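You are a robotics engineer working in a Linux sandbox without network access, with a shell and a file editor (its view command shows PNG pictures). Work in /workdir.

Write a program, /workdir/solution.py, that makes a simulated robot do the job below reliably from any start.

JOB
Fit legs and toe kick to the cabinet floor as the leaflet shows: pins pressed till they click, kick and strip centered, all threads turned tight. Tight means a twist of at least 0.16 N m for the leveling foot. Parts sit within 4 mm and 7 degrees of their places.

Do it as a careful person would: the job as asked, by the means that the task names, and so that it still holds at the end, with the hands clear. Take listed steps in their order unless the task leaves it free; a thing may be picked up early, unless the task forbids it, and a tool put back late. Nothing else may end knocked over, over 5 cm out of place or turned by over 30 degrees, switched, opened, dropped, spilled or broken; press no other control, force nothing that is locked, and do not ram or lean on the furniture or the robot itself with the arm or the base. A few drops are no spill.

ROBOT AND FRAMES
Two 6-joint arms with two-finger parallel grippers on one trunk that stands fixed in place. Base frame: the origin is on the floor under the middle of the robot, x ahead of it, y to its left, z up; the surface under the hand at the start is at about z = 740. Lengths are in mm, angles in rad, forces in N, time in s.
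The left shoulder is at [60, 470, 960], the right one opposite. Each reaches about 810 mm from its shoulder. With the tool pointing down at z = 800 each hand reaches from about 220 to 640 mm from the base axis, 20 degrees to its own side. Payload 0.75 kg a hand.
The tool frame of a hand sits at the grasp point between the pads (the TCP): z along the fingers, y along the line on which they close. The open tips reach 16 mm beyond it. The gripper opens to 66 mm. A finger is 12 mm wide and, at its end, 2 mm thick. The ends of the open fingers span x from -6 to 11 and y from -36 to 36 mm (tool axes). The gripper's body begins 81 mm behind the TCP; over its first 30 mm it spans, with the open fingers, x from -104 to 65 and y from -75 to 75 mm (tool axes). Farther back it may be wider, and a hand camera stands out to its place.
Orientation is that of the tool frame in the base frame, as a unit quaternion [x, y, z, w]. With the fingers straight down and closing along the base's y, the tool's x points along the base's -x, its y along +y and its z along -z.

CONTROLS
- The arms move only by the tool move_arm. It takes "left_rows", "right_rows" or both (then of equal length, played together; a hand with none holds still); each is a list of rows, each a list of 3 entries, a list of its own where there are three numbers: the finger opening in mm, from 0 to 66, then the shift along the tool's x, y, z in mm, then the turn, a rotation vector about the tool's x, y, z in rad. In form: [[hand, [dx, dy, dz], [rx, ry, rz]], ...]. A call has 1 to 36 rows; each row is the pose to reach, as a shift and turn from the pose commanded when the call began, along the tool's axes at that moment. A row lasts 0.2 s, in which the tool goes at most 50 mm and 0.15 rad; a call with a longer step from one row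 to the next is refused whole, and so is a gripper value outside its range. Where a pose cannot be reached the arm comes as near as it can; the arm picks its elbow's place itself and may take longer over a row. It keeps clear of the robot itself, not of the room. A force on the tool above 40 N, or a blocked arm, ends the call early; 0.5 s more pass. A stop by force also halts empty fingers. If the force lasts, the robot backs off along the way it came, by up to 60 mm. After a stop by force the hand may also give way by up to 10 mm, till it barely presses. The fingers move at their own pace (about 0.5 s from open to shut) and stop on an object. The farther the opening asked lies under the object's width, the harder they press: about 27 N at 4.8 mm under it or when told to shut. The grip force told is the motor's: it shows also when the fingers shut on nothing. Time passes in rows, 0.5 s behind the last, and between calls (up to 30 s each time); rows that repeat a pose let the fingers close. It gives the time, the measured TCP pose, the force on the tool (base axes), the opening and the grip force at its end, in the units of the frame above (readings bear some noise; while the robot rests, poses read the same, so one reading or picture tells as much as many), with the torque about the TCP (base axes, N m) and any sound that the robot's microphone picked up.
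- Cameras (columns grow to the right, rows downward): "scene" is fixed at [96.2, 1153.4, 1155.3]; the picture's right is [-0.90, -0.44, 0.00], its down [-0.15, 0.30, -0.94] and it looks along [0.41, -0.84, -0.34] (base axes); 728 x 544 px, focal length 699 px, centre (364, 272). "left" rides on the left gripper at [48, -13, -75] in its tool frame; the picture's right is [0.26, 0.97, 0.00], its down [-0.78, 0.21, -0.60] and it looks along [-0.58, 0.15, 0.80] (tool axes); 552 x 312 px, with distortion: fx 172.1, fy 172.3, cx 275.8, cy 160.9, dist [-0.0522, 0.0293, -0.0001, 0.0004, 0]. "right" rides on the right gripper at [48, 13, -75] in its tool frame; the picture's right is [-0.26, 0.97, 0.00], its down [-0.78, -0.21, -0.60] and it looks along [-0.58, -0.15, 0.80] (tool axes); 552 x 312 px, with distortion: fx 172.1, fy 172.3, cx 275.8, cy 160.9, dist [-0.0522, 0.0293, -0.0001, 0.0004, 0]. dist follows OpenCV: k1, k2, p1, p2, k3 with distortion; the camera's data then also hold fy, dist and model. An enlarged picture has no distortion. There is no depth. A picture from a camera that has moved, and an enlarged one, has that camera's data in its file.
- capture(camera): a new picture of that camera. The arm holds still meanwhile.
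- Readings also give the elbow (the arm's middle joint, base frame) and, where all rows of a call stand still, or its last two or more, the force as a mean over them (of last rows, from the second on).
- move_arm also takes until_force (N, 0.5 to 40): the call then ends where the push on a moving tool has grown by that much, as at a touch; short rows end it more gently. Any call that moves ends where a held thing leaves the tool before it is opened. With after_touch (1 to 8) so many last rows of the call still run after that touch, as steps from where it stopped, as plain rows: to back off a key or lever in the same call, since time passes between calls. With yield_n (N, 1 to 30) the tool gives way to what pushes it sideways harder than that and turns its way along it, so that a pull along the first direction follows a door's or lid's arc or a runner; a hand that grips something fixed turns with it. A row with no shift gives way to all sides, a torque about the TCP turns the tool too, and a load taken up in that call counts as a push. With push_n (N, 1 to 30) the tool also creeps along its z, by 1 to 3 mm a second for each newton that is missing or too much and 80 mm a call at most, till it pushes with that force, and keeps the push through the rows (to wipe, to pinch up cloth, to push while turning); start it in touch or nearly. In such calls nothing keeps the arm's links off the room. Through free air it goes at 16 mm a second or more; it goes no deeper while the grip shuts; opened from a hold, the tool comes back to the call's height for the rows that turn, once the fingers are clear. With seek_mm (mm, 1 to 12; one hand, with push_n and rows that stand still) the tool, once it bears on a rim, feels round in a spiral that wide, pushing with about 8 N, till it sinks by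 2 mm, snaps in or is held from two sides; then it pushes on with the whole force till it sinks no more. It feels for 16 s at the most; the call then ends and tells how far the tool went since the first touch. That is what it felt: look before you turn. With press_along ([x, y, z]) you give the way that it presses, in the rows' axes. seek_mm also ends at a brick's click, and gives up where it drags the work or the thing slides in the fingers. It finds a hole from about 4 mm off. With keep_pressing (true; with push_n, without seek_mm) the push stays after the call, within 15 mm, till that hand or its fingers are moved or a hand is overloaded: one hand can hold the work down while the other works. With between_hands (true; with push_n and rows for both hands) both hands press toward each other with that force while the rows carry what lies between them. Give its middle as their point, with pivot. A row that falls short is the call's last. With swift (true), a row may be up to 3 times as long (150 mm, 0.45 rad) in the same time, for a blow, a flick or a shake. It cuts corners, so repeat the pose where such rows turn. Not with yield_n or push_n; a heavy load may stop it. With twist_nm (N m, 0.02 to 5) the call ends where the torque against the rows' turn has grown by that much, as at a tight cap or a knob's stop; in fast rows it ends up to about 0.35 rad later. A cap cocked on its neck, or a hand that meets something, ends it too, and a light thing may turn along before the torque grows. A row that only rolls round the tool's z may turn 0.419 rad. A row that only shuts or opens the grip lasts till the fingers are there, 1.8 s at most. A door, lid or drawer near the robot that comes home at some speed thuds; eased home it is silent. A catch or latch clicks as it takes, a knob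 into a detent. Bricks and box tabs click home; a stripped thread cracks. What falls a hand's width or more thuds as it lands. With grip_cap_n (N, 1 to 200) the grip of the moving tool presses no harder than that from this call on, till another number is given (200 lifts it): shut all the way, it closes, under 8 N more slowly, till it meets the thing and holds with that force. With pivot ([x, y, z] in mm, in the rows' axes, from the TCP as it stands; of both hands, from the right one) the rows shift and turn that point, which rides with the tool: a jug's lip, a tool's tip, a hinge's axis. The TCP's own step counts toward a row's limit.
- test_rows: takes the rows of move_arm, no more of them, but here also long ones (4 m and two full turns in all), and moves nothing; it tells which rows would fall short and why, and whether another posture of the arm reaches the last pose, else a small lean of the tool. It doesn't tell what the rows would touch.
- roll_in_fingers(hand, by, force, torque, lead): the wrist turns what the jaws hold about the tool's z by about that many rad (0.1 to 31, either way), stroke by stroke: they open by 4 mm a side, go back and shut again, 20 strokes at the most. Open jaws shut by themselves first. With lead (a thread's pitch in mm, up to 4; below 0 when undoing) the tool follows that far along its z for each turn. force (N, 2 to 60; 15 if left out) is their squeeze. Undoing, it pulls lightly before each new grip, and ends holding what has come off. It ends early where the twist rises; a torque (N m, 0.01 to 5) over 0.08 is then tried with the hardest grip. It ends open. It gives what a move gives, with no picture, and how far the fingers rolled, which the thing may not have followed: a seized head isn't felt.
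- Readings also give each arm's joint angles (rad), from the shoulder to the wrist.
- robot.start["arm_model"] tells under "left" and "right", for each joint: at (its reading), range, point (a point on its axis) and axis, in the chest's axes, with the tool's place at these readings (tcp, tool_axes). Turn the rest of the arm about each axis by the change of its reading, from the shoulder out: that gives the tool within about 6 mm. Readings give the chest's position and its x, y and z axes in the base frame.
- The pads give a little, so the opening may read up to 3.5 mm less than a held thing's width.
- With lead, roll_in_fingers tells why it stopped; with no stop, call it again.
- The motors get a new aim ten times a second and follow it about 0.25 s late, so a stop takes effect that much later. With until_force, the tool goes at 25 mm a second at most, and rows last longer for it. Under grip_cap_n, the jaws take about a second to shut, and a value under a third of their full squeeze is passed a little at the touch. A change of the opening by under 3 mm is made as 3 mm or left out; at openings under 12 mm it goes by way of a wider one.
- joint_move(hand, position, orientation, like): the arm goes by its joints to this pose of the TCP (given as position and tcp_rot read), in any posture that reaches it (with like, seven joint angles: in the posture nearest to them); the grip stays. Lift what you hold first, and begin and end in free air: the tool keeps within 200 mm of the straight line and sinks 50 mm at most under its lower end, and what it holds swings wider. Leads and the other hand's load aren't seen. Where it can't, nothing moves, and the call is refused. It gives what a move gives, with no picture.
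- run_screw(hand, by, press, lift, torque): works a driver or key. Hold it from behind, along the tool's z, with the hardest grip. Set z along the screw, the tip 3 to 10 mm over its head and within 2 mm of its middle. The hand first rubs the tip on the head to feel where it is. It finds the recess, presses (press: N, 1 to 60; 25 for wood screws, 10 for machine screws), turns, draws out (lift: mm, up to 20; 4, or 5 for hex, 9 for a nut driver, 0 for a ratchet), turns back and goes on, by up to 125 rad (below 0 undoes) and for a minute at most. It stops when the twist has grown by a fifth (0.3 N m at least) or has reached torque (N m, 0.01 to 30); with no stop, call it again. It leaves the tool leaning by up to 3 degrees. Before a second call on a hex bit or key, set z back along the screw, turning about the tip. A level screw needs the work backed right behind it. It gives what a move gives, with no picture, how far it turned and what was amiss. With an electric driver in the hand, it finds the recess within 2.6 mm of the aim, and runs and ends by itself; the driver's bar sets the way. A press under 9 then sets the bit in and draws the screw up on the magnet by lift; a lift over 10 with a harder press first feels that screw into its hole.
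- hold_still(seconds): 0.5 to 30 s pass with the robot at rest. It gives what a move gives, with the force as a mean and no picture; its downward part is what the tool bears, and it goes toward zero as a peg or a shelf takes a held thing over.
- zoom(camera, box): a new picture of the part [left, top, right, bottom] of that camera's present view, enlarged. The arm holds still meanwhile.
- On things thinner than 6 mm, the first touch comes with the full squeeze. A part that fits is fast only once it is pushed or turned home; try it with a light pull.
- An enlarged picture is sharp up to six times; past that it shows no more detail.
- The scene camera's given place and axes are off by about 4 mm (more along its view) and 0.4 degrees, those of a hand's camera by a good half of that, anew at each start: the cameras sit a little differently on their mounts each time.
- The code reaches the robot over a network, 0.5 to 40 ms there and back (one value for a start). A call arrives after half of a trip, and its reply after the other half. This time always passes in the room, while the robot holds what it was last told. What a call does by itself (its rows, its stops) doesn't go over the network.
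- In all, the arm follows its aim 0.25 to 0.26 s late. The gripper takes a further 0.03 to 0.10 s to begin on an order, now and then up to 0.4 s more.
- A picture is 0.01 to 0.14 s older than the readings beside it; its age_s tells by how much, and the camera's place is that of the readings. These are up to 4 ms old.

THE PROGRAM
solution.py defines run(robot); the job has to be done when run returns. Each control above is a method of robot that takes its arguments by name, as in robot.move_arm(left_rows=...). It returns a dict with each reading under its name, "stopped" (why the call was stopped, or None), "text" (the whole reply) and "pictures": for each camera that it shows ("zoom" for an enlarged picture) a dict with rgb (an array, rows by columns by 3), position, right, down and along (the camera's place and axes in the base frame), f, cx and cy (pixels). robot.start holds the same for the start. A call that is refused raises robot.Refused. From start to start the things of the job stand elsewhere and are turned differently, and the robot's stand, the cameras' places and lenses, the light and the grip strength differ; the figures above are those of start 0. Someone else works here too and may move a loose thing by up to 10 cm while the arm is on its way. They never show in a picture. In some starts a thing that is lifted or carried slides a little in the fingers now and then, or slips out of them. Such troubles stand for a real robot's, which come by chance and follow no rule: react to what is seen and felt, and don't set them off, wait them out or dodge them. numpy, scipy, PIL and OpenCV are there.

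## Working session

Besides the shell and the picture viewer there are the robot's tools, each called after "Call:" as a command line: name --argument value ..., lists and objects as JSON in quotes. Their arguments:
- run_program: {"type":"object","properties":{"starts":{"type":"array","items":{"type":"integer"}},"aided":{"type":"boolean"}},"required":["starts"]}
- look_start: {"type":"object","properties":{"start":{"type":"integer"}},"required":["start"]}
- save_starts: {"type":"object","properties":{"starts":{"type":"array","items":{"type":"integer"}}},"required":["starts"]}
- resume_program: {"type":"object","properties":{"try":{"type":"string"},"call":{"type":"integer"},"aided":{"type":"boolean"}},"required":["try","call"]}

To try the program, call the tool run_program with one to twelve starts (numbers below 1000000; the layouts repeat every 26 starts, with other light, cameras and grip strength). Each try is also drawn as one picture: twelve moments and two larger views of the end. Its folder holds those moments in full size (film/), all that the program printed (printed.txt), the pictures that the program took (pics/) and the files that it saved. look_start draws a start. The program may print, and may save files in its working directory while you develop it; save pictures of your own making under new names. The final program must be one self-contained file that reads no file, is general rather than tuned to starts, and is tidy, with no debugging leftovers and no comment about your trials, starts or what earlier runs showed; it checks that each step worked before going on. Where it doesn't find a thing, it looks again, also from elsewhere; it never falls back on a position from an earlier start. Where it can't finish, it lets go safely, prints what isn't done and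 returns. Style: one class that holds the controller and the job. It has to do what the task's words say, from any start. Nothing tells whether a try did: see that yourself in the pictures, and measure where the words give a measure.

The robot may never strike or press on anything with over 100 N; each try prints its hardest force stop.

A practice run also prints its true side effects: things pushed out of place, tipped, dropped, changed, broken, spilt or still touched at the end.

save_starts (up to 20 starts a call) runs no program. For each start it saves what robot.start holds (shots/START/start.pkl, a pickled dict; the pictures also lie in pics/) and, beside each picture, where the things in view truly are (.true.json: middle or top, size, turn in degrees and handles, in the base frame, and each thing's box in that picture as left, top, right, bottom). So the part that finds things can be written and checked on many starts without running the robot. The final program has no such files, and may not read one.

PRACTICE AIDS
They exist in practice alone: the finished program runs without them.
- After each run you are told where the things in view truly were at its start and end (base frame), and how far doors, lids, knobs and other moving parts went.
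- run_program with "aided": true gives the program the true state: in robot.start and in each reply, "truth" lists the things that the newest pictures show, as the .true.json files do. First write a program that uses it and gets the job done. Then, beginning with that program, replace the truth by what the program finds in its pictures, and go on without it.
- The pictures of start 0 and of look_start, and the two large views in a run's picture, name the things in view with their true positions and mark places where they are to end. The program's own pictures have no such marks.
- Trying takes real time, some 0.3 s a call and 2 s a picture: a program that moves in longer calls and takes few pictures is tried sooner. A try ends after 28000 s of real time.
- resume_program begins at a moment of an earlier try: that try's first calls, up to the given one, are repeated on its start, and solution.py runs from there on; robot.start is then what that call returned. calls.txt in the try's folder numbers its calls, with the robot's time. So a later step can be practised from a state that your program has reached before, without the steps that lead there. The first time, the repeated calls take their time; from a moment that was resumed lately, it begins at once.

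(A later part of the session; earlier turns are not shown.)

```bash
cd /workdir; cat src/g_look.py src/h_plan.py
```

```text
    # ------------------------------------------------------------ looking

    def snap(self, hand, box):
        """An enlarged picture of a part of the hand camera's view."""
        arm = self.arms[hand]
        view = make_view(self.robot.zoom(camera=hand, box=[float(b) for b in box])['pictures']['zoom'])
        arm.read = view.given @ inv(arm.given_mount)
        arm.q = inverse(hand, arm.read)
        view.hand, view.q, view.width = hand, arm.q, int(round(arm.width))
        self.locate(view)
        return view

    def locate(self, view):
        """Give a view its camera pose, as far as the arm's errors are known by now."""
        view.tool = self.pose_at(view.hand, view.q)
        view.T = view.tool @ self.arms[view.hand].mount
        view.screens = [(fingers(view.width, 1.5), view.tool)]
        view.white = self.arms[view.hand].white

    def look(self, hand, points, margin=10.):
        """A picture enlarged around world points, with a margin in mm."""
        return self.snap(hand, box_around(self.arms[hand].lens, self.tool(hand) @ self.arms[hand].mount, points, margin))

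    def look_across(self, points, margin=10.):
        """A picture of the fixed camera, enlarged around world points."""
        box = box_around(self.scene, self.scene.T, points, margin)
        view = make_view(self.robot.zoom(camera='scene', box=box)['pictures']['zoom'])
        view.T = self.scene.T @ inv(self.scene.given) @ view.given
        view.screens = [(part, self.tool(hand)) for hand, arm in self.arms.items() for part in (fingers(int(arm.width), 1.5), BODY)]
        return view

    def align_scene(self):
        """Correct the fixed camera's pose by where it sees the panel."""
        view = self.look_across(apply(self.panel.T, part_points('panel')), 25)
        others = screens_of(t for t in self.things if t is not self.panel)
        shifts = square(24, 24, 3) @ view.T[:3, :3].T
        start = best_votes('panel', [self.panel.T], [view], shifts, 3, others)[0][1]
        found = fit(SHAPES['panel'], self.panel.T, spread(10, .6), [view], others, 6, start)
        if found.score > .35:
            self.scene.T = self.panel.T @ inv(found.T) @ self.scene.T

    def viewpoint(self, hand, aim, reach, R):
        """The tool pose with axes R from which aim shows just above the finger tips, reach away."""
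        sight = R @ unit([-.2, .08 * SIDE[hand], 1])
        return frame(aim - sight * reach - R @ self.arms[hand].mount[:3, 3], R)

    def overlook(self, hand, aim, reach=330., yaw=0., tilt=0., roll=0.):
        """Go to look down on a point, leaning more where the arm is short, and take a wide picture."""
        away = np.asarray(aim) - shoulder(hand)
        outward = np.cross(unit(away * [1, 1, 0]), EZ)
        for lean in np.array([0, 8, 16, 24, 32, 40, -10, -20]) * DEG:
            goal = self.viewpoint(hand, aim, reach, turn(outward * lean) @ pointing(yaw, tilt, roll))
            if self.joints_for(hand, goal) is not None and self.clearance(apply(goal, self.bulk(hand))) > 25:
                self.travel(hand, goal)
                size = self.arms[hand].lens.size
                return self.snap(hand, size[[0, 1, 0, 1]] * [.24, 0, .76, .52])
        return None

    # ------------------------------------------------------------ calibration

    def measure_fingers(self, hand):
        """Fix the camera's place on the hand by where it sees the finger tips."""
        arm = self.arms[hand]
        view = self.look(hand, apply(self.tool(hand), [[0, -36, 8], [0, 36, 8]]), 14)
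        view.T, view.screens = arm.given_mount, []
        model, prior = finger_tips(arm.width), spread(2.5, .2, lever=FINGER_TIP)
        tips = max((fit(model, frame(), prior, [view], blur=9, start=frame([x, y, 0]))
                    for x in (-2.5, 0, 2.5) for y in (-2.5, 0, 2.5)), key=lambda found: found.score)
        if tips.score > .6:
            arm.mount = arm.finger_mount = moved(arm.given_mount, FINGER_TIP - apply(tips.T, FINGER_TIP))
        return tips.score > .6

    def panel_guesses(self, view):
        """Poses of the panel that would explain a blue label in the view."""
        r, g, b = np.moveaxis(smoothed(view) + 1, 2, 0)
        blue = cv2.morphologyEx(((b > 1.15 * r) & (b > .95 * g)).astype(np.uint8), cv2.MORPH_CLOSE, np.ones((3, 3)))
        for contour in cv2.findContours(blue, cv2.RETR_EXTERNAL, cv2.CHAIN_APPROX_NONE)[0]:
            middle, size, angle = cv2.minAreaRect(on_plane(view, contour[:, 0], PANEL_TOP)[:, :2].astype(np.float32))
            if 95 < max(size) < 175 and 10 < min(size) < 34:
                for half in (0, PI):
                    R = turn(EZ * (angle * DEG + half + (size[0] < size[1]) * PI / 2))
                    yield frame([*middle, PANEL_TOP], R) @ frame([0, -62, 0])

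    def sight_panel(self, view):
        """Find the panel in a view however wrong the arm reads, and learn the arm's errors from it."""
        panel, loose = SHAPES['panel'], spread(40, 8)
        best = fit(panel, self.panel.T, loose, [view], blur=12) if self.panel else Record(score=0)
        for guess in self.panel_guesses(view):
            for tilt in np.array([(0, 0), (4, 0), (-4, 0), (0, 4), (0, -4), (5, 5), (-5, 5), (5, -5), (-5, -5)]) * DEG:
                if best.score < .62:
                    start = nudged(guess @ frame([0, 62, 0]), np.r_[0, 0, 0, tilt, 0]) @ frame([0, -62, 0])
                    best = max(best, fit(panel, start, loose, [view], blur=14), key=lambda found: found.score)
        if best.score < .55 or best.seen < 120:
            return False
        if self.panel is None:
            self.panel = Record(kind='panel', T=upright(best.T, PANEL_TOP), fitted=True)
            self.things.append(self.panel)
        noise = best.cov + spread(.5, .07, lever=view.T[:3, 3] - best.T[:3, 3])
        self.sightings.append((view.hand, view.q, inv(view.T) @ best.T, np.linalg.cholesky(np.linalg.inv(noise)).T))
        self.solve_errors()
        return True

    def solve_errors(self):
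        """The joint errors, camera turns and panel pose that best explain all sightings of the panel."""
        scale = np.r_[np.r_[2, 2, 2, 4, 4, 4, np.full(6, .5), np.full(6, .25), np.full(3, .25)] * DEG, .15, .15, .3]
        tips, panel = frame(FINGER_TIP), self.panel.T

        def unpack(x):
            for arm, part in zip(self.arms.values(), x[3:].reshape(2, -1) * scale):
                arm.error = part[:18]
                arm.mount = tips @ frame(part[21:], turn(part[18:21])) @ inv(tips) @ arm.finger_mount
            self.panel.T = nudged(panel, np.r_[x[:2], 0, 0, 0, x[2] * DEG])

        def misfit(x):
            unpack(x)
            return np.concatenate([x[3:]] + [
                weight @ gap(self.pose_at(hand, q) @ self.arms[hand].mount @ seen, self.panel.T)
                for hand, q, seen, weight in self.sightings])

        unpack(least_squares(misfit, np.zeros(3 + 2 * len(scale)), loss='soft_l1', f_scale=2., max_nfev=15).x)

    def calibrate(self, hand):
        """Look at the panel from several postures; returns the views."""
        side, views, good = SIDE[hand], [], 0
        for aim in ((430, 130), (380, 60), (380, 220), (480, 130), (330, 130), (430, -40), (430, 320)):
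            if self.panel is None:
                views.append(self.overlook(hand, [*aim, TABLE], 350, -.6 * side))
                if views[-1] and not self.sight_panel(views[-1]):
                    self.sight_panel(self.snap(hand, [0, 0, *self.arms[hand].lens.size]))
        if self.panel is None:
            raise Trouble('the panel was not found')
        for yaw, tilt, roll, reach in ((-50, 0, 0, 330), (5, 10, -22, 300), (-110, 18, 12, 300), (-165, -10, 20, 300),
                                       (-70, -15, 0, 300), (-30, 25, 15, 320), (-90, 5, -15, 330), (-10, 0, 0, 330)):
            if good < 5:
                aim = self.panel.T[:3, 3] + [15, 20 * side, 0]
                views.append(self.overlook(hand, aim, reach, yaw * DEG * side, tilt * DEG, roll * DEG * side))
                good += bool(views[-1]) and self.sight_panel(views[-1])
        if good < 3:
            raise Trouble('the %s hand could not be calibrated' % hand)
        return [view for view in views if view]

    def sweep(self, hand, spots):
        views = [self.overlook(hand, [*spot, TABLE]) for spot in spots]
        return [view for view in views if view]

    def survey(self):
        """Calibrate both arms, take pictures of the whole table and find the things on it."""
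        views = []
        self.things = [thing for thing in self.things if thing.kind in ('platform', 'panel')]
        self.park('right')
        for hand, spots in SWEEPS.items():
            for yaw, y in ((0, 420), (-1, 300), (-.5, 150)):
                self.overlook(hand, [400, y * SIDE[hand], TABLE], yaw=yaw * SIDE[hand])
                if self.measure_fingers(hand):
                    break
            self.set_fingers(hand, 0)
            own = self.calibrate(hand) + self.sweep(hand, spots)
            self.park(hand)
            self.arms[hand].white = table_colour(own, self.panel.T)
            views += own
        for view in views:
            self.locate(view)
        for kind in ('kick', 'strip', 'block'):
            bar = find_bar(kind, views, screens_of(self.things), TABLE + 6 * (kind == 'kick'))
            if bar.score > .45:
                self.things.append(bar)
                if kind == 'kick':
                    self.things.append(Record(kind='stand', T=moved(bar.T, -6 * EZ), fitted=False))
                    self.things.append(find_leaflet(views, bar.T[:3, 3], screens_of(self.things)))
        for kind in ('pin', 'socket', 'foot', 'clip', 'leg'):
            self.things += find_parts(kind, views, self.things)
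        self.align_scene()

    def forget(self, thing):
        """Note that a part is no longer where it was."""
        self.things = [other for other in self.things if other is not thing]
        self.lost.append(thing)
        self.strayed.add(thing.kind)

    def doubt(self, thing):
        """Note that a part could not be taken where it seemed to be."""
        self.vacant.append(Record(kind=thing.kind, T=thing.T))
        self.forget(thing)

    def tried(self, part):
        """Whether a part has twice been sought in vain in that very pose."""
        return sum(other.kind == part.kind and norm(middle_of(other) - middle_of(part)) < 15
                   and other.T[2, :3] @ part.T[2, :3] > .8 for other in self.vacant) > 1

    def loose(self, kind):
        """The parts of a kind that are still to be fitted, after searching for whatever is missing."""
        if not any(thing.kind == kind and not thing.fitted for thing in self.things + self.lost):
            self.lost.append(Record(kind=kind, T=self.panel.T, fitted=False))
        while self.lost:
            self.rediscover(self.lost[0])
            self.lost.pop(0)
        return [thing for thing in self.things if thing.kind == kind and not thing.fitted]

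    def rediscover(self, thing):
        """Look for a part around where it last was, then all over the table."""
        kind, place = thing.kind, middle_of(thing)
        near = 'left' if place[1] > 0 else 'right'
        views, seen, best = [], [], Record(score=0.)
        rounds = [(near, place[:2] + np.array([(55, 0), (-55, 0)])),
                  (near, place[:2] + np.array([(130, 90), (130, -90), (-110, 90), (-110, -90)])),
                  *((hand, [*SWEEPS[hand], (430, 130), (310, 130)]) for hand in sorted(SIDE, key=near.__ne__))]
        for (hand, spots), enough in zip(rounds, (.55, .5, .5, .46)):
            self.free_view(hand)
            views += self.sweep(hand, spots)
            if kind in BARS:
                best = max(best, find_fallen(kind, views, self.things), key=lambda bar: bar.score)
            else:
                usual = [part for part in find_parts(kind, views, self.things) if not self.tried(part)]
                best = max([best, *usual], key=lambda part: part.score)
                if best.score < .6:
                    best = max(best, self.search(kind, views, seen, hand), key=lambda part: part.score)
            if best.score > enough + .1 * (kind in BARS) - .1 * (kind == 'leg'):
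                thing.T = best.T
                self.things.append(thing)
                return
        raise Trouble('a %s was not found' % kind)

    def search(self, kind, views, seen, hand):
        """Look closely at the places where some views hint at a fallen part; seen lists those that were looked at."""
        if not seen:
            self.follow_panel(hand)
        views, found = [novel(view, self.things) for view in views], [Record(score=0., worth=0.)]
        hints = [part for spot in stray_spots(kind, views, self.things, self.panel)[:5]
                 for part in find_strays(kind, spot, views, self.things)[:1]]
        for hint in sorted(hints, key=lambda part: -part.worth):
            place = grounded(middle_of(hint), self.panel)
            if len(found) > 2 or found[-1].score > .6 or any(norm(place - other) < 25 for other in seen):
                continue
            seen.append(place)
            hand, close = 'left' if place[1] > 60 else 'right', []
            self.free_view(hand)
            for yaw, roll in ((-.3, .3), (-.8, -.3)):
                tries = (self.overlook(hand, place, reach, yaw * SIDE[hand], 0, roll) for reach in (210, 270))
                close += [novel(view, self.things) for view in [next(filter(None, tries), None)] if view]
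            found += [part for part in find_strays(kind, place, close, self.things) if not self.tried(part)][:1]
        return max(found, key=lambda part: part.worth)

    def free_view(self, hand):
        """Get the other hand and this one's fingers out of the picture."""
        self.park(OTHER[hand])
        self.arms[hand].opening = 0.

    def follow_panel(self, hand):
        """Find the panel again, and move the parts that are fitted to it along."""
        arm = self.arms[hand]
        for aside, yaw in ((0, -50), (90, 0), (-90, -90)):
            view = self.overlook(hand, self.panel.T[:3, 3] + aside * EY, 350, yaw * DEG * SIDE[hand])
            if view is None:
                continue
            if arm.held:
                view.screens.append((SHAPES[arm.held.thing.kind], self.carried(hand)))
            poses = [self.panel.T @ frame(R=turn(EZ * a * DEG)) for a in range(-24, 25, 3)]
            fits = []
            for T in [self.panel.T, *(T for _, T in best_votes('panel', poses, [view], square(110, 110, 5), 5)[:3])]:
                parts = [(s, T @ inv(self.panel.T) @ P) for s, P in screens_of(self.fitted.values())]
                fits.append(fit(SHAPES['panel'], T, slide(8, 3), [view], parts, 8))
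            found = max(fits, key=lambda found: found.score * min(found.seen, 150))
            if found.score > .5 and found.seen > 80:
                change = upright(found.T, PANEL_TOP) @ inv(self.panel.T)
                for thing in (self.panel, *self.fitted.values()):
                    thing.T = change @ thing.T
                return
        raise Trouble('the panel was not found again')

    # ------------------------------------------------------------ planning

    def hardness(self, hand, tools, rise=45.):
        """The strain of the arm at tool poses; infinite where it can't get there from rise above."""
        high, offset = tools.copy(), self.arms[hand].error[:6]
        high[..., 2, 3] += rise
        able = True
        for T in (high, tools):
            true = inverse(hand, T)
            q = true - offset
            able = able & ((q > LOWEST_JOINTS + .02) & (q < HIGHEST_JOINTS - .02)).all(-1) & (true[..., 2] > LOWEST_JOINTS[2])
        return np.where(able, strain(q, tools), np.inf)

    def crowding(self, tool, opening, skip):
        """The price of little room for the hand at a pose."""
        points = apply(tool, hand_points(2 * int(opening / 2)))
        near = np.linalg.norm(points - apply(tool, FINGER_TIP), axis=1) < opening / 2 + 25
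        tips, body = self.clearance(points[near], skip), self.clearance(points[~near], skip)
        return over(5, tips, 4) + over(12, body, 4) if tips > 0 and body > 3 else np.inf

    def room(self, points, skip):
        """How far points on the table or the panel lie from the known things."""
        return np.min([distance(SHAPES[t.kind], apply(inv(t.T), points + EZ * z)) for t in self.things
                       if not any(t is other for other in skip) for z in (3, 14)], 0)

    def rests(self, thing, goal):
        """Poses, grouped by looks, in which a part can be set down at free places; on its side too if it has fallen over."""
        kind, s = thing.kind, SHAPES[thing.kind]
        if kind in BARS:
            return [twins(kind, T) for T in (self.panel.T @ LANES[kind], *self.bar_places(thing), *self.trestles(thing))]
        spots, panel = SPOTS.copy(), SHAPES['panel']
        inside = (abs(apply(inv(self.panel.T), spots)[:, :2]) < panel.high[:2] - s.radius).all(1)
        edge = distance(panel, apply(inv(self.panel.T), spots + 9 * EZ))
        spots[inside, 2] = PANEL_TOP
        room = np.minimum(self.room(spots, [thing, self.panel]), np.where(inside, np.inf, edge + 10))
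        need = norm((s.high - s.low)[:2]) / 2 + 26
        spots, room = spots[room > need], np.minimum(room[room > need], need + 40)
        reach = [np.linalg.norm(spots - shoulder(hand), axis=1) for hand in SIDE]
        chosen, groups = [], []
        for far, count in ((np.maximum(*reach), 8), (np.linalg.norm(spots - middle_of(thing), axis=1) / 2, 4),
                           (np.linalg.norm(spots - goal[:3, 3], axis=1) / 2, 4)):
            chosen += list(np.argsort(far - room)[:count])
        for k, down in enumerate(DOWNS[kind]):
            if k == 0 or (kind != 'pin' and thing.T[2, 2] < .5 and abs(down[2]) < .5):
                folds = (FOLDS.get(kind, 1) or 24) if down[2] == -1 else 1
                groups += [[resting(kind, down, spot, 2 * PI * (step / 24 + n / folds), spot[2]) for n in range(folds)]
                           for spot in spots[np.unique(chosen)] for step in range(24 // folds)]
        return groups

    def bar_places(self, bar):
        """Poses in which a bar stands free on the table, near a shoulder or near where it is."""
        poses = np.array([frame(spot, turn(EZ * k * PI / 8)) for spot in SPOTS[::2] for k in range(8)])
        points = poses[:, None, :3, 3] + poses[:, None, :3, 0] * np.linspace(-190, 190, 13)[:, None]
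        inside = ((points > SPOTS.min(0) - 25) & (points < SPOTS.max(0) + 50)).all((1, 2))
        room = self.room(points[inside].reshape(-1, 3), [bar]).reshape(-1, 13).min(1)
        poses, room = poses[inside][room > 30], np.minimum(room[room > 30], 80)
        ranks = [np.argsort(np.linalg.norm(poses[:, :3, 3] - p, axis=1) / 6 - room)[:12] for p in (*map(shoulder, SIDE), bar.T[:3, 3])]
        return poses[np.unique(ranks)]

    def trestles(self, bar):
        """Poses of a strip that has rolled over on top of two feet, where a level hand can turn it back."""
        if bar.kind != 'strip' or bar.T[2, 2] > .7 or ('foot', 3) not in self.fitted:
            return []
        tops = apply(self.panel.T, CORNERS @ np.eye(2, 3))
        downs = DOWNS['strip'][:1 + int(bar.T[2, 2] < -.7)]
        return [resting('strip', down, (a + b) / 2, np.arctan2(*(b - a)[1::-1]), FOOT_TOP) for down in downs
                for i, j in ((0, 1), (2, 3), (0, 2), (1, 3)) for a, b in ((tops[i], tops[j]), (tops[j], tops[i]))]

    def plan(self, thing, goals, rise, relay=True, onward=None):
        """The first carry on the easiest way of a part to one of the goals, or None.

        Where one carry can't do it, the part is set down on the way and taken anew, maybe by the other hand.
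        onward is the motion that follows at the goal, for which the hand needs room as well.
        """
        kind = thing.kind
        sources = [(T, lean * DEG, twist * DEG) for T in twins(kind, thing.T)
                   for lean in LEANS.get(kind, [0]) for twist in TWISTS.get(kind, [0])]
        places = [[T for T, _, _ in sources], goals] + (self.rests(thing, goals[0]) if relay else [])
        poses, first = np.concatenate(places), np.cumsum([0] + [len(place) for place in places])
        choices = [(hand, hold) for hand in SIDE for hold in holds(kind)]
        backs = np.array([inv(hold.T) for hold in holds(kind)])
        tools = poses[:, None] @ backs
        level = (kind in BARS) | (abs(tools[..., 2, 1]) < np.where(np.arange(len(poses)) < first[1], .6, .2)[:, None])
        aloft = (kind == 'strip') & (poses[:, 2, 3] > PANEL_TOP + 100) & (np.arange(len(poses)) >= first[2])
        tools[:first[1]] = np.array([swung(kind, *source) for source in sources]) @ backs
        cost = np.full((len(poses), 2, len(backs)), np.inf)
        p, h = np.nonzero(level & (tools[..., 2, 2] < np.where(aloft, .1, -.45)[:, None]))
        for k, hand in enumerate(SIDE):
            cost[p, k, h] = self.hardness(hand, tools[p, h], np.where(p < first[1], 40, rise))
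        cost = cost.reshape(len(poses), -1)
        cost[:first[1]] += [[over(abs(lean), 0, .12) + over(abs(twist), 0, .2) + bool(lean or twist)] for _, lean, twist in sources]
        cost[first[1]:first[2]] = 1.5 * cost[first[1]:first[2]] + [hold.price for _, hold in choices]
        cost[first[2]:] += [1 if hold.price == SPARE else hold.price for _, hold in choices]

        def opening(p, n, hold):
            misfit = abs(np.array(sources[p][1:])).sum() if n == 0 else 0
            return min(66., hold.width + (8 if n == 1 else 14) + {'kick': 70, 'strip': 0}.get(kind, 28) * misfit)

        least, checked = np.minimum.reduceat(cost, first[:-1]), set()
        while True:
            total, stops = cheapest_stops(least, 3.)
            stances = [(first[n] + cost[first[n]:first[n + 1], h].argmin(), n, h) for n, h in stops]
            if checked.issuperset(stances):
                break
            for p, n, h in set(stances) - checked:
                tool, room = tools[p, h % len(backs)], opening(p, n, choices[h][1])
                fouls = n == 0 and play(kind, inv(tool) @ poses[p], room) < 0
                cost[p, h] += np.inf if fouls else self.crowding(tool, room, [thing])
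                if n == 1 and onward is not None:
                    cost[p, h] += 2 * self.crowding(onward @ tool, room, [thing])
                least[n, h] = cost[first[n]:first[n + 1], h].min()
            checked.update(stances)
        if not stances:
            return None
        (p, _, h), (end, _, _) = stances[:2]
        hand, hold = choices[h]
        return Record(cost=total, thing=thing, hand=hand, hold=hold, source=poses[p], opening=opening(p, 0, hold),
                      stance=inv(poses[p]) @ tools[p, h % len(backs)], goal=poses[end], way=end - first[1],
                      last=len(stances) == 2)

    def easiest(self, tools, opening, skip=()):
        """The hand and the pose, out of some tool poses, that are the easiest."""
        best = np.inf, None, None
        for hand in SIDE:
            cost = self.hardness(hand, np.array(tools))
            for k in np.argsort(cost):
                if cost[k] < best[0]:
                    best = min(best, (cost[k] + self.crowding(tools[k], opening, skip), hand, tools[k]), key=lambda b: b[0])
        if best[1] is None:
            raise Trouble('no hand reaches the place')
        return best[1:]
```

```bash
cd /workdir; cat src/d_find.py
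```

```text
# ---------------------------------------------------------------- finding things

# For each kind: how many there are, the height of its telling face, and the least and most of its
# brightness, warmth (red over blue, logarithmic) and redness (red over green), against the table top.
LOOKS = {
    'kick': (1, 826, (.1, .9), (-1., -.2), (-.6, -.07)), 'strip': (1, 756, (.15, .85), (.3, .8), (.22, .42)),
    'block': (1, 760, (.75, 2.), (.28, .8), (.06, .3)), 'pin': (4, 748, (.2, 2.), (.8, 4.), (.38, 2.)),
    'socket': (4, 760, (0., .55), (-.35, .3), (-.15, .15)), 'foot': (4, 764, (0., .6), (-.35, .3), (-.15, .15)),
    'leg': (4, 830, (.3, 2.5), (-.4, .2), (-.2, .12)), 'clip': (2, 764, (.2, 2.5), (-.5, .15), (-.2, .12)),
    'table': (1, TABLE, (.55, 1.6), (-.15, .15), (-.1, .1)),
}
# The directions of a part that can point down when it rests on the table; the usual ones first.
DOWNS = {
    'socket': [(0, 0, -1), (0, 0, 1), (0, 1, .116), (0, -1, .116), (-1, 0, .116)],
    'pin': [(1, 0, 0), (0, 0, 1), (1, 0, -.36)], 'leg': [(0, 0, -1), (1, 0, 0)],
    'foot': [(0, 0, -1), (0, 0, 1), (1, 0, -.393), (1, 0, 0)],
    'clip': [(0, 0, -1), (1, 0, 0), (-1, 0, 0), (0, -1, 0), (0, 1, 0), (0, -.108, 1)],
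    'kick': [(0, 0, -1), (0, 1, 0)], 'strip': [(0, 0, -1), (0, 1, 0), (0, -1, 0), (0, 0, 1)], 'block': [(0, 0, -1)],
}
USUAL = {'pin': 2}
FOLDS = {'pin': 0, 'foot': 0, 'leg': 4, 'kick': 2, 'strip': 2, 'block': 2}
CELL = 4.
GRID = np.stack(np.meshgrid(np.arange(176, 860, CELL), np.arange(-500, 770, CELL), [0.], indexing='ij'), -1)[:, :, 0]
SPOTS = np.array([[x, y, TABLE] for x in range(275, 640, 25) for y in range(-300, 620, 25)], float)


def resting(kind, down, place, yaw, level=TABLE):
    """The pose of a part that rests on a level with its middle over place."""
    down = unit(down)
    R = turn(EZ * yaw) @ (turn(EX * PI) if down[2] > .999 else aligning(down, -EZ))
    s = SHAPES[kind]
    return frame([*(place[:2] - (R @ s.middle)[:2]), level - (np.vstack(s.corners) @ R[2]).min()], R)


def yaws(kind, down, step):
    folds = FOLDS.get(kind, 1) if abs(unit(down)[2]) > .999 else 1
    return np.arange(0, 2 * PI / folds - 1e-6, step * DEG) if folds else [0.]


def middle_of(thing):
    return apply(thing.T, SHAPES[thing.kind].middle)


def table_colour(views, panel):
    places = GRID[18:126:4, 10:-10:4].reshape(-1, 3) + EZ * TABLE
    places = places[distance(SHAPES['panel'], apply(inv(panel), places)) > 10]
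    pixels = [(view, project(view, places)[0]) for view in views]
    return np.median(np.vstack([sample(smoothed(view), uv[None])[0][in_picture(view, uv)] for view, uv in pixels]), 0)


def tint(view, kind):
    """Which pixels have the colour of a kind."""
    r, g, b = np.moveaxis((smoothed(view) + 2) / view.white, 2, 0)
    marks = (r + g + b) / 3, np.log(r / b), np.log(r / g)
    return np.prod([(m > low) & (m < high) for m, (low, high) in zip(marks, LOOKS[kind][2:])], 0).astype(np.float32)


def covered(view, screens):
    """Which pixels the posed shapes take up."""
    mask = np.zeros(view.size[::-1], np.uint8)
    for s, T in screens:
        for corners in s.corners:
            P = apply(T, corners)
            P = np.vstack([P + t * (np.roll(P, k, 0) - P) for k in (1, 2, 4) for t in (0, .25, .5, .75)])
            uv, depth = project(view, P)
            if (depth > 8).sum() > 2:
                cv2.fillConvexPoly(mask, cv2.convexHull(np.rint(uv[depth > 8]).astype(np.int32)), 1)
    return cv2.dilate(mask, np.ones((7, 7))) > 0


def heat(views, kind, screens, level=None):
    """For each cell of the table, how well the views agree that the kind's colour shows there."""
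    places = GRID + EZ * (level or LOOKS[kind][1])
    screens = [(s, T) for s, T in screens if apply(T, np.vstack(s.corners))[:, 2].max() > places[0, 0, 2] - 25]
    votes, weights = np.zeros((2, *GRID.shape[:2]))
    for view in views:
        free = ~covered(view, view.screens + screens)
        marks = tint(view, kind) * free
        if kind in ('leg', 'clip'):
            marks = np.minimum(cv2.GaussianBlur(ridges(view)[0] * marks, (0, 0), view.f / 60) / 34, 1)
        uv, depth = project(view, places)
        weight = in_picture(view, uv) * (sample(free.astype(np.float32), uv) > .5) * (300 / np.maximum(depth, 200)) ** 3
        votes += weight * sample(marks, uv)
        weights += weight
    return (votes / (weights + .15)).astype(np.float32)


def table_top(views):
    """Which cells lie on the table, whose near edge is found by its colour."""
    white = cv2.blur(heat(views, 'table', []), (21, 1))
    return (np.cumsum(white > .4, axis=0) > 2) | (GRID[..., 0] > 238)


def slide(mm=6., degrees=8.):
    """Covariance of a thing that rests on a level surface."""
    return spread([mm, mm, 1.], [.6, .6, degrees])


def agree(kind, T, views, screens=(), blur=4.):
    """Fit a resting thing in each view that shows it, and join the results."""
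    s, fits = SHAPES[kind], []
    for view in views:
        uv, depth = project(view, apply(T, np.vstack(s.corners)))
        if (in_picture(view, uv) & (depth < 520)).any() or s.radius > 90:
            fits.append(fit(s, T, spread([6, 6, 2], [1, 1, 8]), [view], screens, blur))
    fits = [f for f in fits if f.seen > 10]
    H, g = np.linalg.inv(slide(20, 20)), np.zeros(6)
    for f in fits:
        if f.score > .45:
            weight = f.info @ np.linalg.inv(np.eye(6) + spread(1.5, .3) @ f.info)
            H, g = H + weight, g + weight @ gap(f.T, T)
    seen = sum(f.seen for f in fits)
    return Record(kind=kind, T=nudged(T, np.linalg.solve(H, g) * [1, 1, 0, 0, 0, 1]), fitted=False, seen=seen,
                  score=sum(f.score * f.seen for f in fits) / (seen + 8))


def best_votes(kind, poses, views, shifts, grid, screens=()):
    """Pairs of share and pose: for each posed shape the shift that the views speak for most, best first."""
    shares, weights = np.zeros((len(poses), len(shifts))), np.full((len(poses), 1), 8.)
    for view in views:
        for k, T in enumerate(poses):
            share, weight = vote(view, SHAPES[kind], T, shifts, grid, screens)
            shares[k] += share * weight
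            weights[k] += weight
    found = [(share.max(), moved(T, shifts[share.argmax()])) for T, share in zip(poses, shares / weights)]
    return sorted(found, key=lambda pair: -pair[0])


def square(half_x, half_y, step):
    return np.array([[x, y, 0] for x in np.arange(-half_x, half_x + .1, step) for y in np.arange(-half_y, half_y + .1, step)])


def clearest(kind, place, views, screens):
    """The two views that show a part at a place best."""
    probes = np.vstack([place + z * EZ + square(20, 20, 20) for z in (0, SHAPES[kind].high[2])])

    def worth(view):
        uv, depth = project(view, probes)
        return (in_picture(view, uv, 6) & unscreened(view, probes, screens)).mean() ** 2 * min(view.f / depth.mean(), 1.3)

    return [view for view in sorted(views, key=worth)[:-3:-1] if worth(view) > .05]


def guesses(kind, place, views, screens, step):
    """The views that show a place best, and the likely rests of a part there as (share, pose, down)."""
    best, found = clearest(kind, np.r_[place[:2], TABLE], views, screens), []
    step *= .7 if kind == 'pin' else 1
    for down in DOWNS[kind][:USUAL.get(kind, 1)] if best else ():
        poses = [resting(kind, down, place, yaw) for yaw in yaws(kind, down, 20 if kind == 'pin' else 3.4 * step)]
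        found += [(*pair, down) for pair in best_votes(kind, poses, best, square(7 * step, 7 * step, step), step, screens)[:3]]
    return best, sorted(found, key=lambda guess: -guess[0])


def find_near(kind, place, views, screens):
    """The best fit of a part of that kind around a place."""
    best, likely = guesses(kind, place, views, screens, 3.)
    found = [Record(score=0.)]
    for _, T, down in likely[:6]:
        T = fit(SHAPES[kind], T, slide(), best[:1], screens, best[0].f / 85).T
        found.append(agree(kind, resting(kind, down, apply(T, SHAPES[kind].middle), yaw_of(T, kind, down)), views, screens))
    return max(found, key=lambda thing: thing.score)


def yaw_of(T, kind, down):
    return rotvec(T[:3, :3] @ resting(kind, down, EZ, 0)[:3, :3].T)[2]


def bar_guesses(kind, views, screens, level, downs):
    """Likely poses of one of the long things on a level, one for each side that it may lie on."""
    s = SHAPES[kind]
    _, width, height = abs(resting(kind, downs[0], EZ, 0)[:3, :3]) @ (s.high - s.low)
    warm = heat(views, kind, [pair for pair in screens if level < PANEL_TOP or pair[0] is not SHAPES['panel']], level + height)
    warm *= table_top(views)
    offsets, best = square(200, 200, CELL).reshape(101, 101, 3), (0, None)
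    for yaw in np.arange(0, PI, 2 * DEG):
        x, y, _ = np.moveaxis(abs(offsets @ turn(EZ * yaw)), 2, 0)
        inside = (x < s.high[0]) * np.clip(width / 2 + 2 - y, 0, 4)
        beside = (x < s.high[0] + 20) * (y < width / 2 + 22) * (inside == 0)
        match = cv2.filter2D(warm, -1, inside / inside.sum() - .7 * beside / beside.sum(), borderType=cv2.BORDER_CONSTANT)
        best = max(best, (match.max(), (GRID.reshape(-1, 3)[match.argmax()], yaw)), key=lambda pair: pair[0])
    for down in downs if best[0] > .15 else ():
        place, yaw = best[1]
        poses = [resting(kind, down, place, yaw + extra * DEG, level) for extra in np.arange(-3, 3.1, 1)]
        yield best_votes(kind, poses, views, square(6, 15, 3) @ turn(EZ * yaw).T, 3, screens)[0][1]


def find_bar(kind, views, screens, level=TABLE):
    """The best fit of one of the long things that stands upright on a level."""
    for T in bar_guesses(kind, views, screens, level, [-EZ]):
        return agree(kind, agree(kind, T, views, screens, 6).T, views, screens)
    return Record(score=0.)


def find_fallen(kind, views, things):
    """The best fit of a bar that may lie on any side, and somewhat aslant."""
    s, screens, found = SHAPES[kind], screens_of(things), []
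    for level in LEVELS[:3 if kind == 'strip' else 2]:
        for downs in [DOWNS[kind]] if kind == 'strip' else [[down] for down in DOWNS[kind]]:
            for T in bar_guesses(kind, views, screens, level, downs):
                flat = kind == 'kick' and T[2, 2] < .5
                prior = spread([6, 6, 4], [12 if flat else 1.5, 1.5, 3], upright(T, 0)[:3, :3], T[:3, :3] @ s.middle)
                found.append(Record(kind=kind, **vars(fit(s, T, prior, views, screens, 8))))
    found = [bar for bar in found if bar.seen > 100 and not any(overlap(bar, t) for t in things if t.kind == 'panel')]
    for bar in found:
        lowest = apply(bar.T, part_points(kind))[:, 2].min()
        bar.T = moved(bar.T, EZ * min(np.array(LEVELS) - lowest, key=abs))
    return max(found, key=lambda bar: bar.seen * (bar.score - .6) + 100 * bar.score, default=Record(score=0.))


def side_up(found, view, screens):
    """The fit of a strip with that side up which explains the most edges; the one found where that is in doubt."""
    s, up, fits = SHAPES['strip'], found.T[2, :3], []
    middle = apply(found.T, s.middle)
    level = min(LEVELS, key=lambda z: abs(z + 9 - middle[2]))
    for down in DOWNS['strip']:
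        T = resting('strip', down, middle, heading(found.T), level)
        other = fit(s, T, spread([5, 5, .3], [.1, .1, 5], lever=T[:3, :3] @ s.middle), [view], screens, view.f / 35)
        worth = other.seen * (other.score - .55)
        fits.append((1.3 * max(worth, 1), found) if up @ down < -.7 else (worth, other))
    return max(fits, key=lambda pair: pair[0])[1]


def end_of(view, kind, T, end):
    """How far from the middle of a posed bar its top ends on one side, its rounding included; None where it doesn't show."""
    x = np.arange(172, 245, .25)
    lines = np.array([np.c_[end * x, 0 * x + y, 0 * x + SHAPES[kind].high[2]] for y in (-2, 0, 2)])
    uv = project(view, apply(T, lines))[0]
    colour = np.log(sample(smoothed(view), uv).mean(0) + 8)
    jump = np.linalg.norm(colour[10:] - colour[:-10], axis=1) * in_picture(view, uv).all(0)[10:]
    first = np.argmax(jump > .25)
    if jump[first] > .25 and unscreened(view, apply(T, lines[1, :first + 20])).all():
        inner, outer = (np.exp(colour[np.clip(first + k, 0, len(x) - 1)]) for k in (-2, 18))
        share = np.clip((outer - np.exp(colour[first:first + 18])) @ (outer - inner) / norm(outer - inner) ** 2, 0, 1)
        return x[first] + .25 * share.sum() + .55
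    return None


def find_leaflet(views, kick, screens):
    poses = [frame([max(kick[0], 650) + 75, kick[1], TABLE], turn(EZ * yaw * DEG) @ LEAFLET_LEAN) for yaw in range(-12, 13, 3)]
    T = best_votes('leaflet', poses, views, square(95, 150, 5), 6, screens)[0][1]
    return agree('leaflet', T, views, screens, 8)


def screens_of(things):
    return [(SHAPES[thing.kind], thing.T) for thing in things if thing.kind != 'platform']


def distances(thing, z):
    """How far the cells of the table, at a height, lie from a thing."""
    return distance(SHAPES[thing.kind], apply(inv(thing.T), GRID.reshape(-1, 3) + EZ * z)).reshape(GRID.shape[:2])


def hot_spots(kind, warm, things):
    """The warmest places of a map of the table, away from the known things."""
    warm, spots = cv2.GaussianBlur(warm, (0, 0), 1 if kind == 'pin' else 2.5), []
    for thing in things:
        warm *= distances(thing, TABLE + 12) > (2 if kind == 'pin' else 8)
    while warm.max() > .1 and len(spots) < 40:
        spots.append(GRID.reshape(-1, 3)[warm.argmax()])
        warm *= np.linalg.norm(GRID - spots[-1], axis=2) > (20 if kind == 'pin' else 32)
    return spots


def around(place, things):
    return [t for t in things if norm(middle_of(t)[:2] - place[:2]) < SHAPES[t.kind].radius + 110]


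def find_parts(kind, views, things):
    """The parts of a kind that stand on the table, away from the known things."""
    wanted, top, found = LOOKS[kind][0], table_top(views), []
    ranked = [guess for spot in hot_spots(kind, heat(views, kind, screens_of(things)) * top, things)
              for guess in guesses(kind, spot, views, screens_of(around(spot, things)), 5.)[1][:1]]
    for _, T, _ in sorted(ranked, key=lambda guess: -guess[0])[:3 * wanted + 3]:
        place = apply(T, SHAPES[kind].middle)
        if sum(part.score > .55 for part in found) < wanted and all(norm(middle_of(part) - place) > 18 for part in found):
            near = around(place, things + found)
            part = find_near(kind, place, views, screens_of(near))
            if (part.score > .4 and top.flat[np.linalg.norm(GRID - middle_of(part), axis=2).argmin()]
                    and not any(overlap(part, other) for other in near)):
                found.append(part)
    return sorted(found, key=lambda part: -part.score)[:wanted]


def novel(view, things):
    """A view in which only those edges count that no known thing explains."""
    known = covered(view, view.screens + [(MARKINGS if t.kind == 'panel' else SHAPES[t.kind], t.T) for t in things])
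    return Record(**{**vars(view), 'counts': ~known[..., None], 'token': object(), 'plain': view})


def stray_spots(kind, views, things, panel):
    """Places on the table or the panel where something of a kind's looks shows."""
    others = [thing for thing in things if thing is not panel]
    inside = distances(panel, PANEL_TOP - 5) < 0
    low, high = (heat(views, kind, screens_of(others) + [(MARKINGS, panel.T)], z + 14) for z in (TABLE, PANEL_TOP))
    spots = hot_spots(kind, np.where(inside, high, low) * table_top(views), others)
    return [grounded(spot, panel) for spot in spots]


def grounded(place, panel):
    """The point of the table or the panel under a place."""
    inside = (abs(apply(inv(panel.T), place)[:2]) < SHAPES['panel'].high[:2]).all()
    return np.r_[place[:2], PANEL_TOP if inside else TABLE]


def find_strays(kind, place, views, things):
    """Fits of a part that lies on any side around a place, or leans on something; worth tells how much each explains."""
    s, near, found = SHAPES[kind], around(place, things), []
    screens, step = screens_of(near), 2.5 if kind == 'pin' else 4
    best = clearest(kind, place, views, screens)
    cone = unit([[.38 * np.cos(a), .38 * np.sin(a), 1] for a in np.arange(6) * PI / 3 + .5])
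    for leaning in (False, True) if best else ():
        downs = [aligning(EZ + [1e-3, 0, 0], down) @ side for down in DOWNS[kind] for side in cone] if leaning else DOWNS[kind]
        poses = [resting(kind, down, place, yaw, place[2]) for down in downs for yaw in yaws(kind, down, 15)]
        for _, T in best_votes(kind, poses, best[:1], square(9 * step, 9 * step, step), step)[:24 if leaning else 14]:
            lever = T[:3, :3] @ s.middle
            prior = spread([6, 6, 5], 10, lever=lever) if leaning else spread([6, 6, 1], [.6, .6, 8], lever=lever)
            T = fit(s, T, prior, best[:1], screens, best[0].f / 70).T
            if leaning and len(best) > 1:
                ray = unit(T[:3, 3] + lever - best[0].T[:3, 3])
                T = best_votes(kind, [T], best, ray * np.arange(-24, 25, 3)[:, None], 3)[0][1]
            part = Record(kind=kind, T=fit(s, T, prior, best, screens).T, fitted=False)
            lowest = apply(part.T, part_points(kind))[:, 2].min()
            if TABLE - 4 < lowest < PANEL_TOP + 6 and not any(overlap(part, t) for t in near if t.kind == 'panel'):
                fits = [[fit(s, part.T, spread(1.5, .7, lever=lever), [v], screens, 2.5) for v in (view, view.plain)] for view in best]
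                new, hits = np.sum([[f.seen * f.score for f in pair] for pair in fits], 0)
                seen = sum(plain.seen for _, plain in fits)
                part.score, part.worth = hits / (seen + 8), (.6 * new + .4 * hits - .32 * seen) * (.85 if leaning else 1)
                found.append(part)
    return sorted(found, key=lambda part: -part.worth)


def credible(kind, found):
    """Whether a close look found a part. A standing leg mirrors what is around it and shows only some of its edges."""
    return found.score > (.36 if kind == 'leg' and found.T[2, 2] > .9 else .47)


def overlap(a, b):
    """Whether a would stand inside the bounds of b."""
    s, P = SHAPES[b.kind], apply(inv(b.T) @ a.T, part_points(a.kind))
    return ((P > s.low + 3.5) & (P < s.high - 3.5)).all(1).mean() > .02
```

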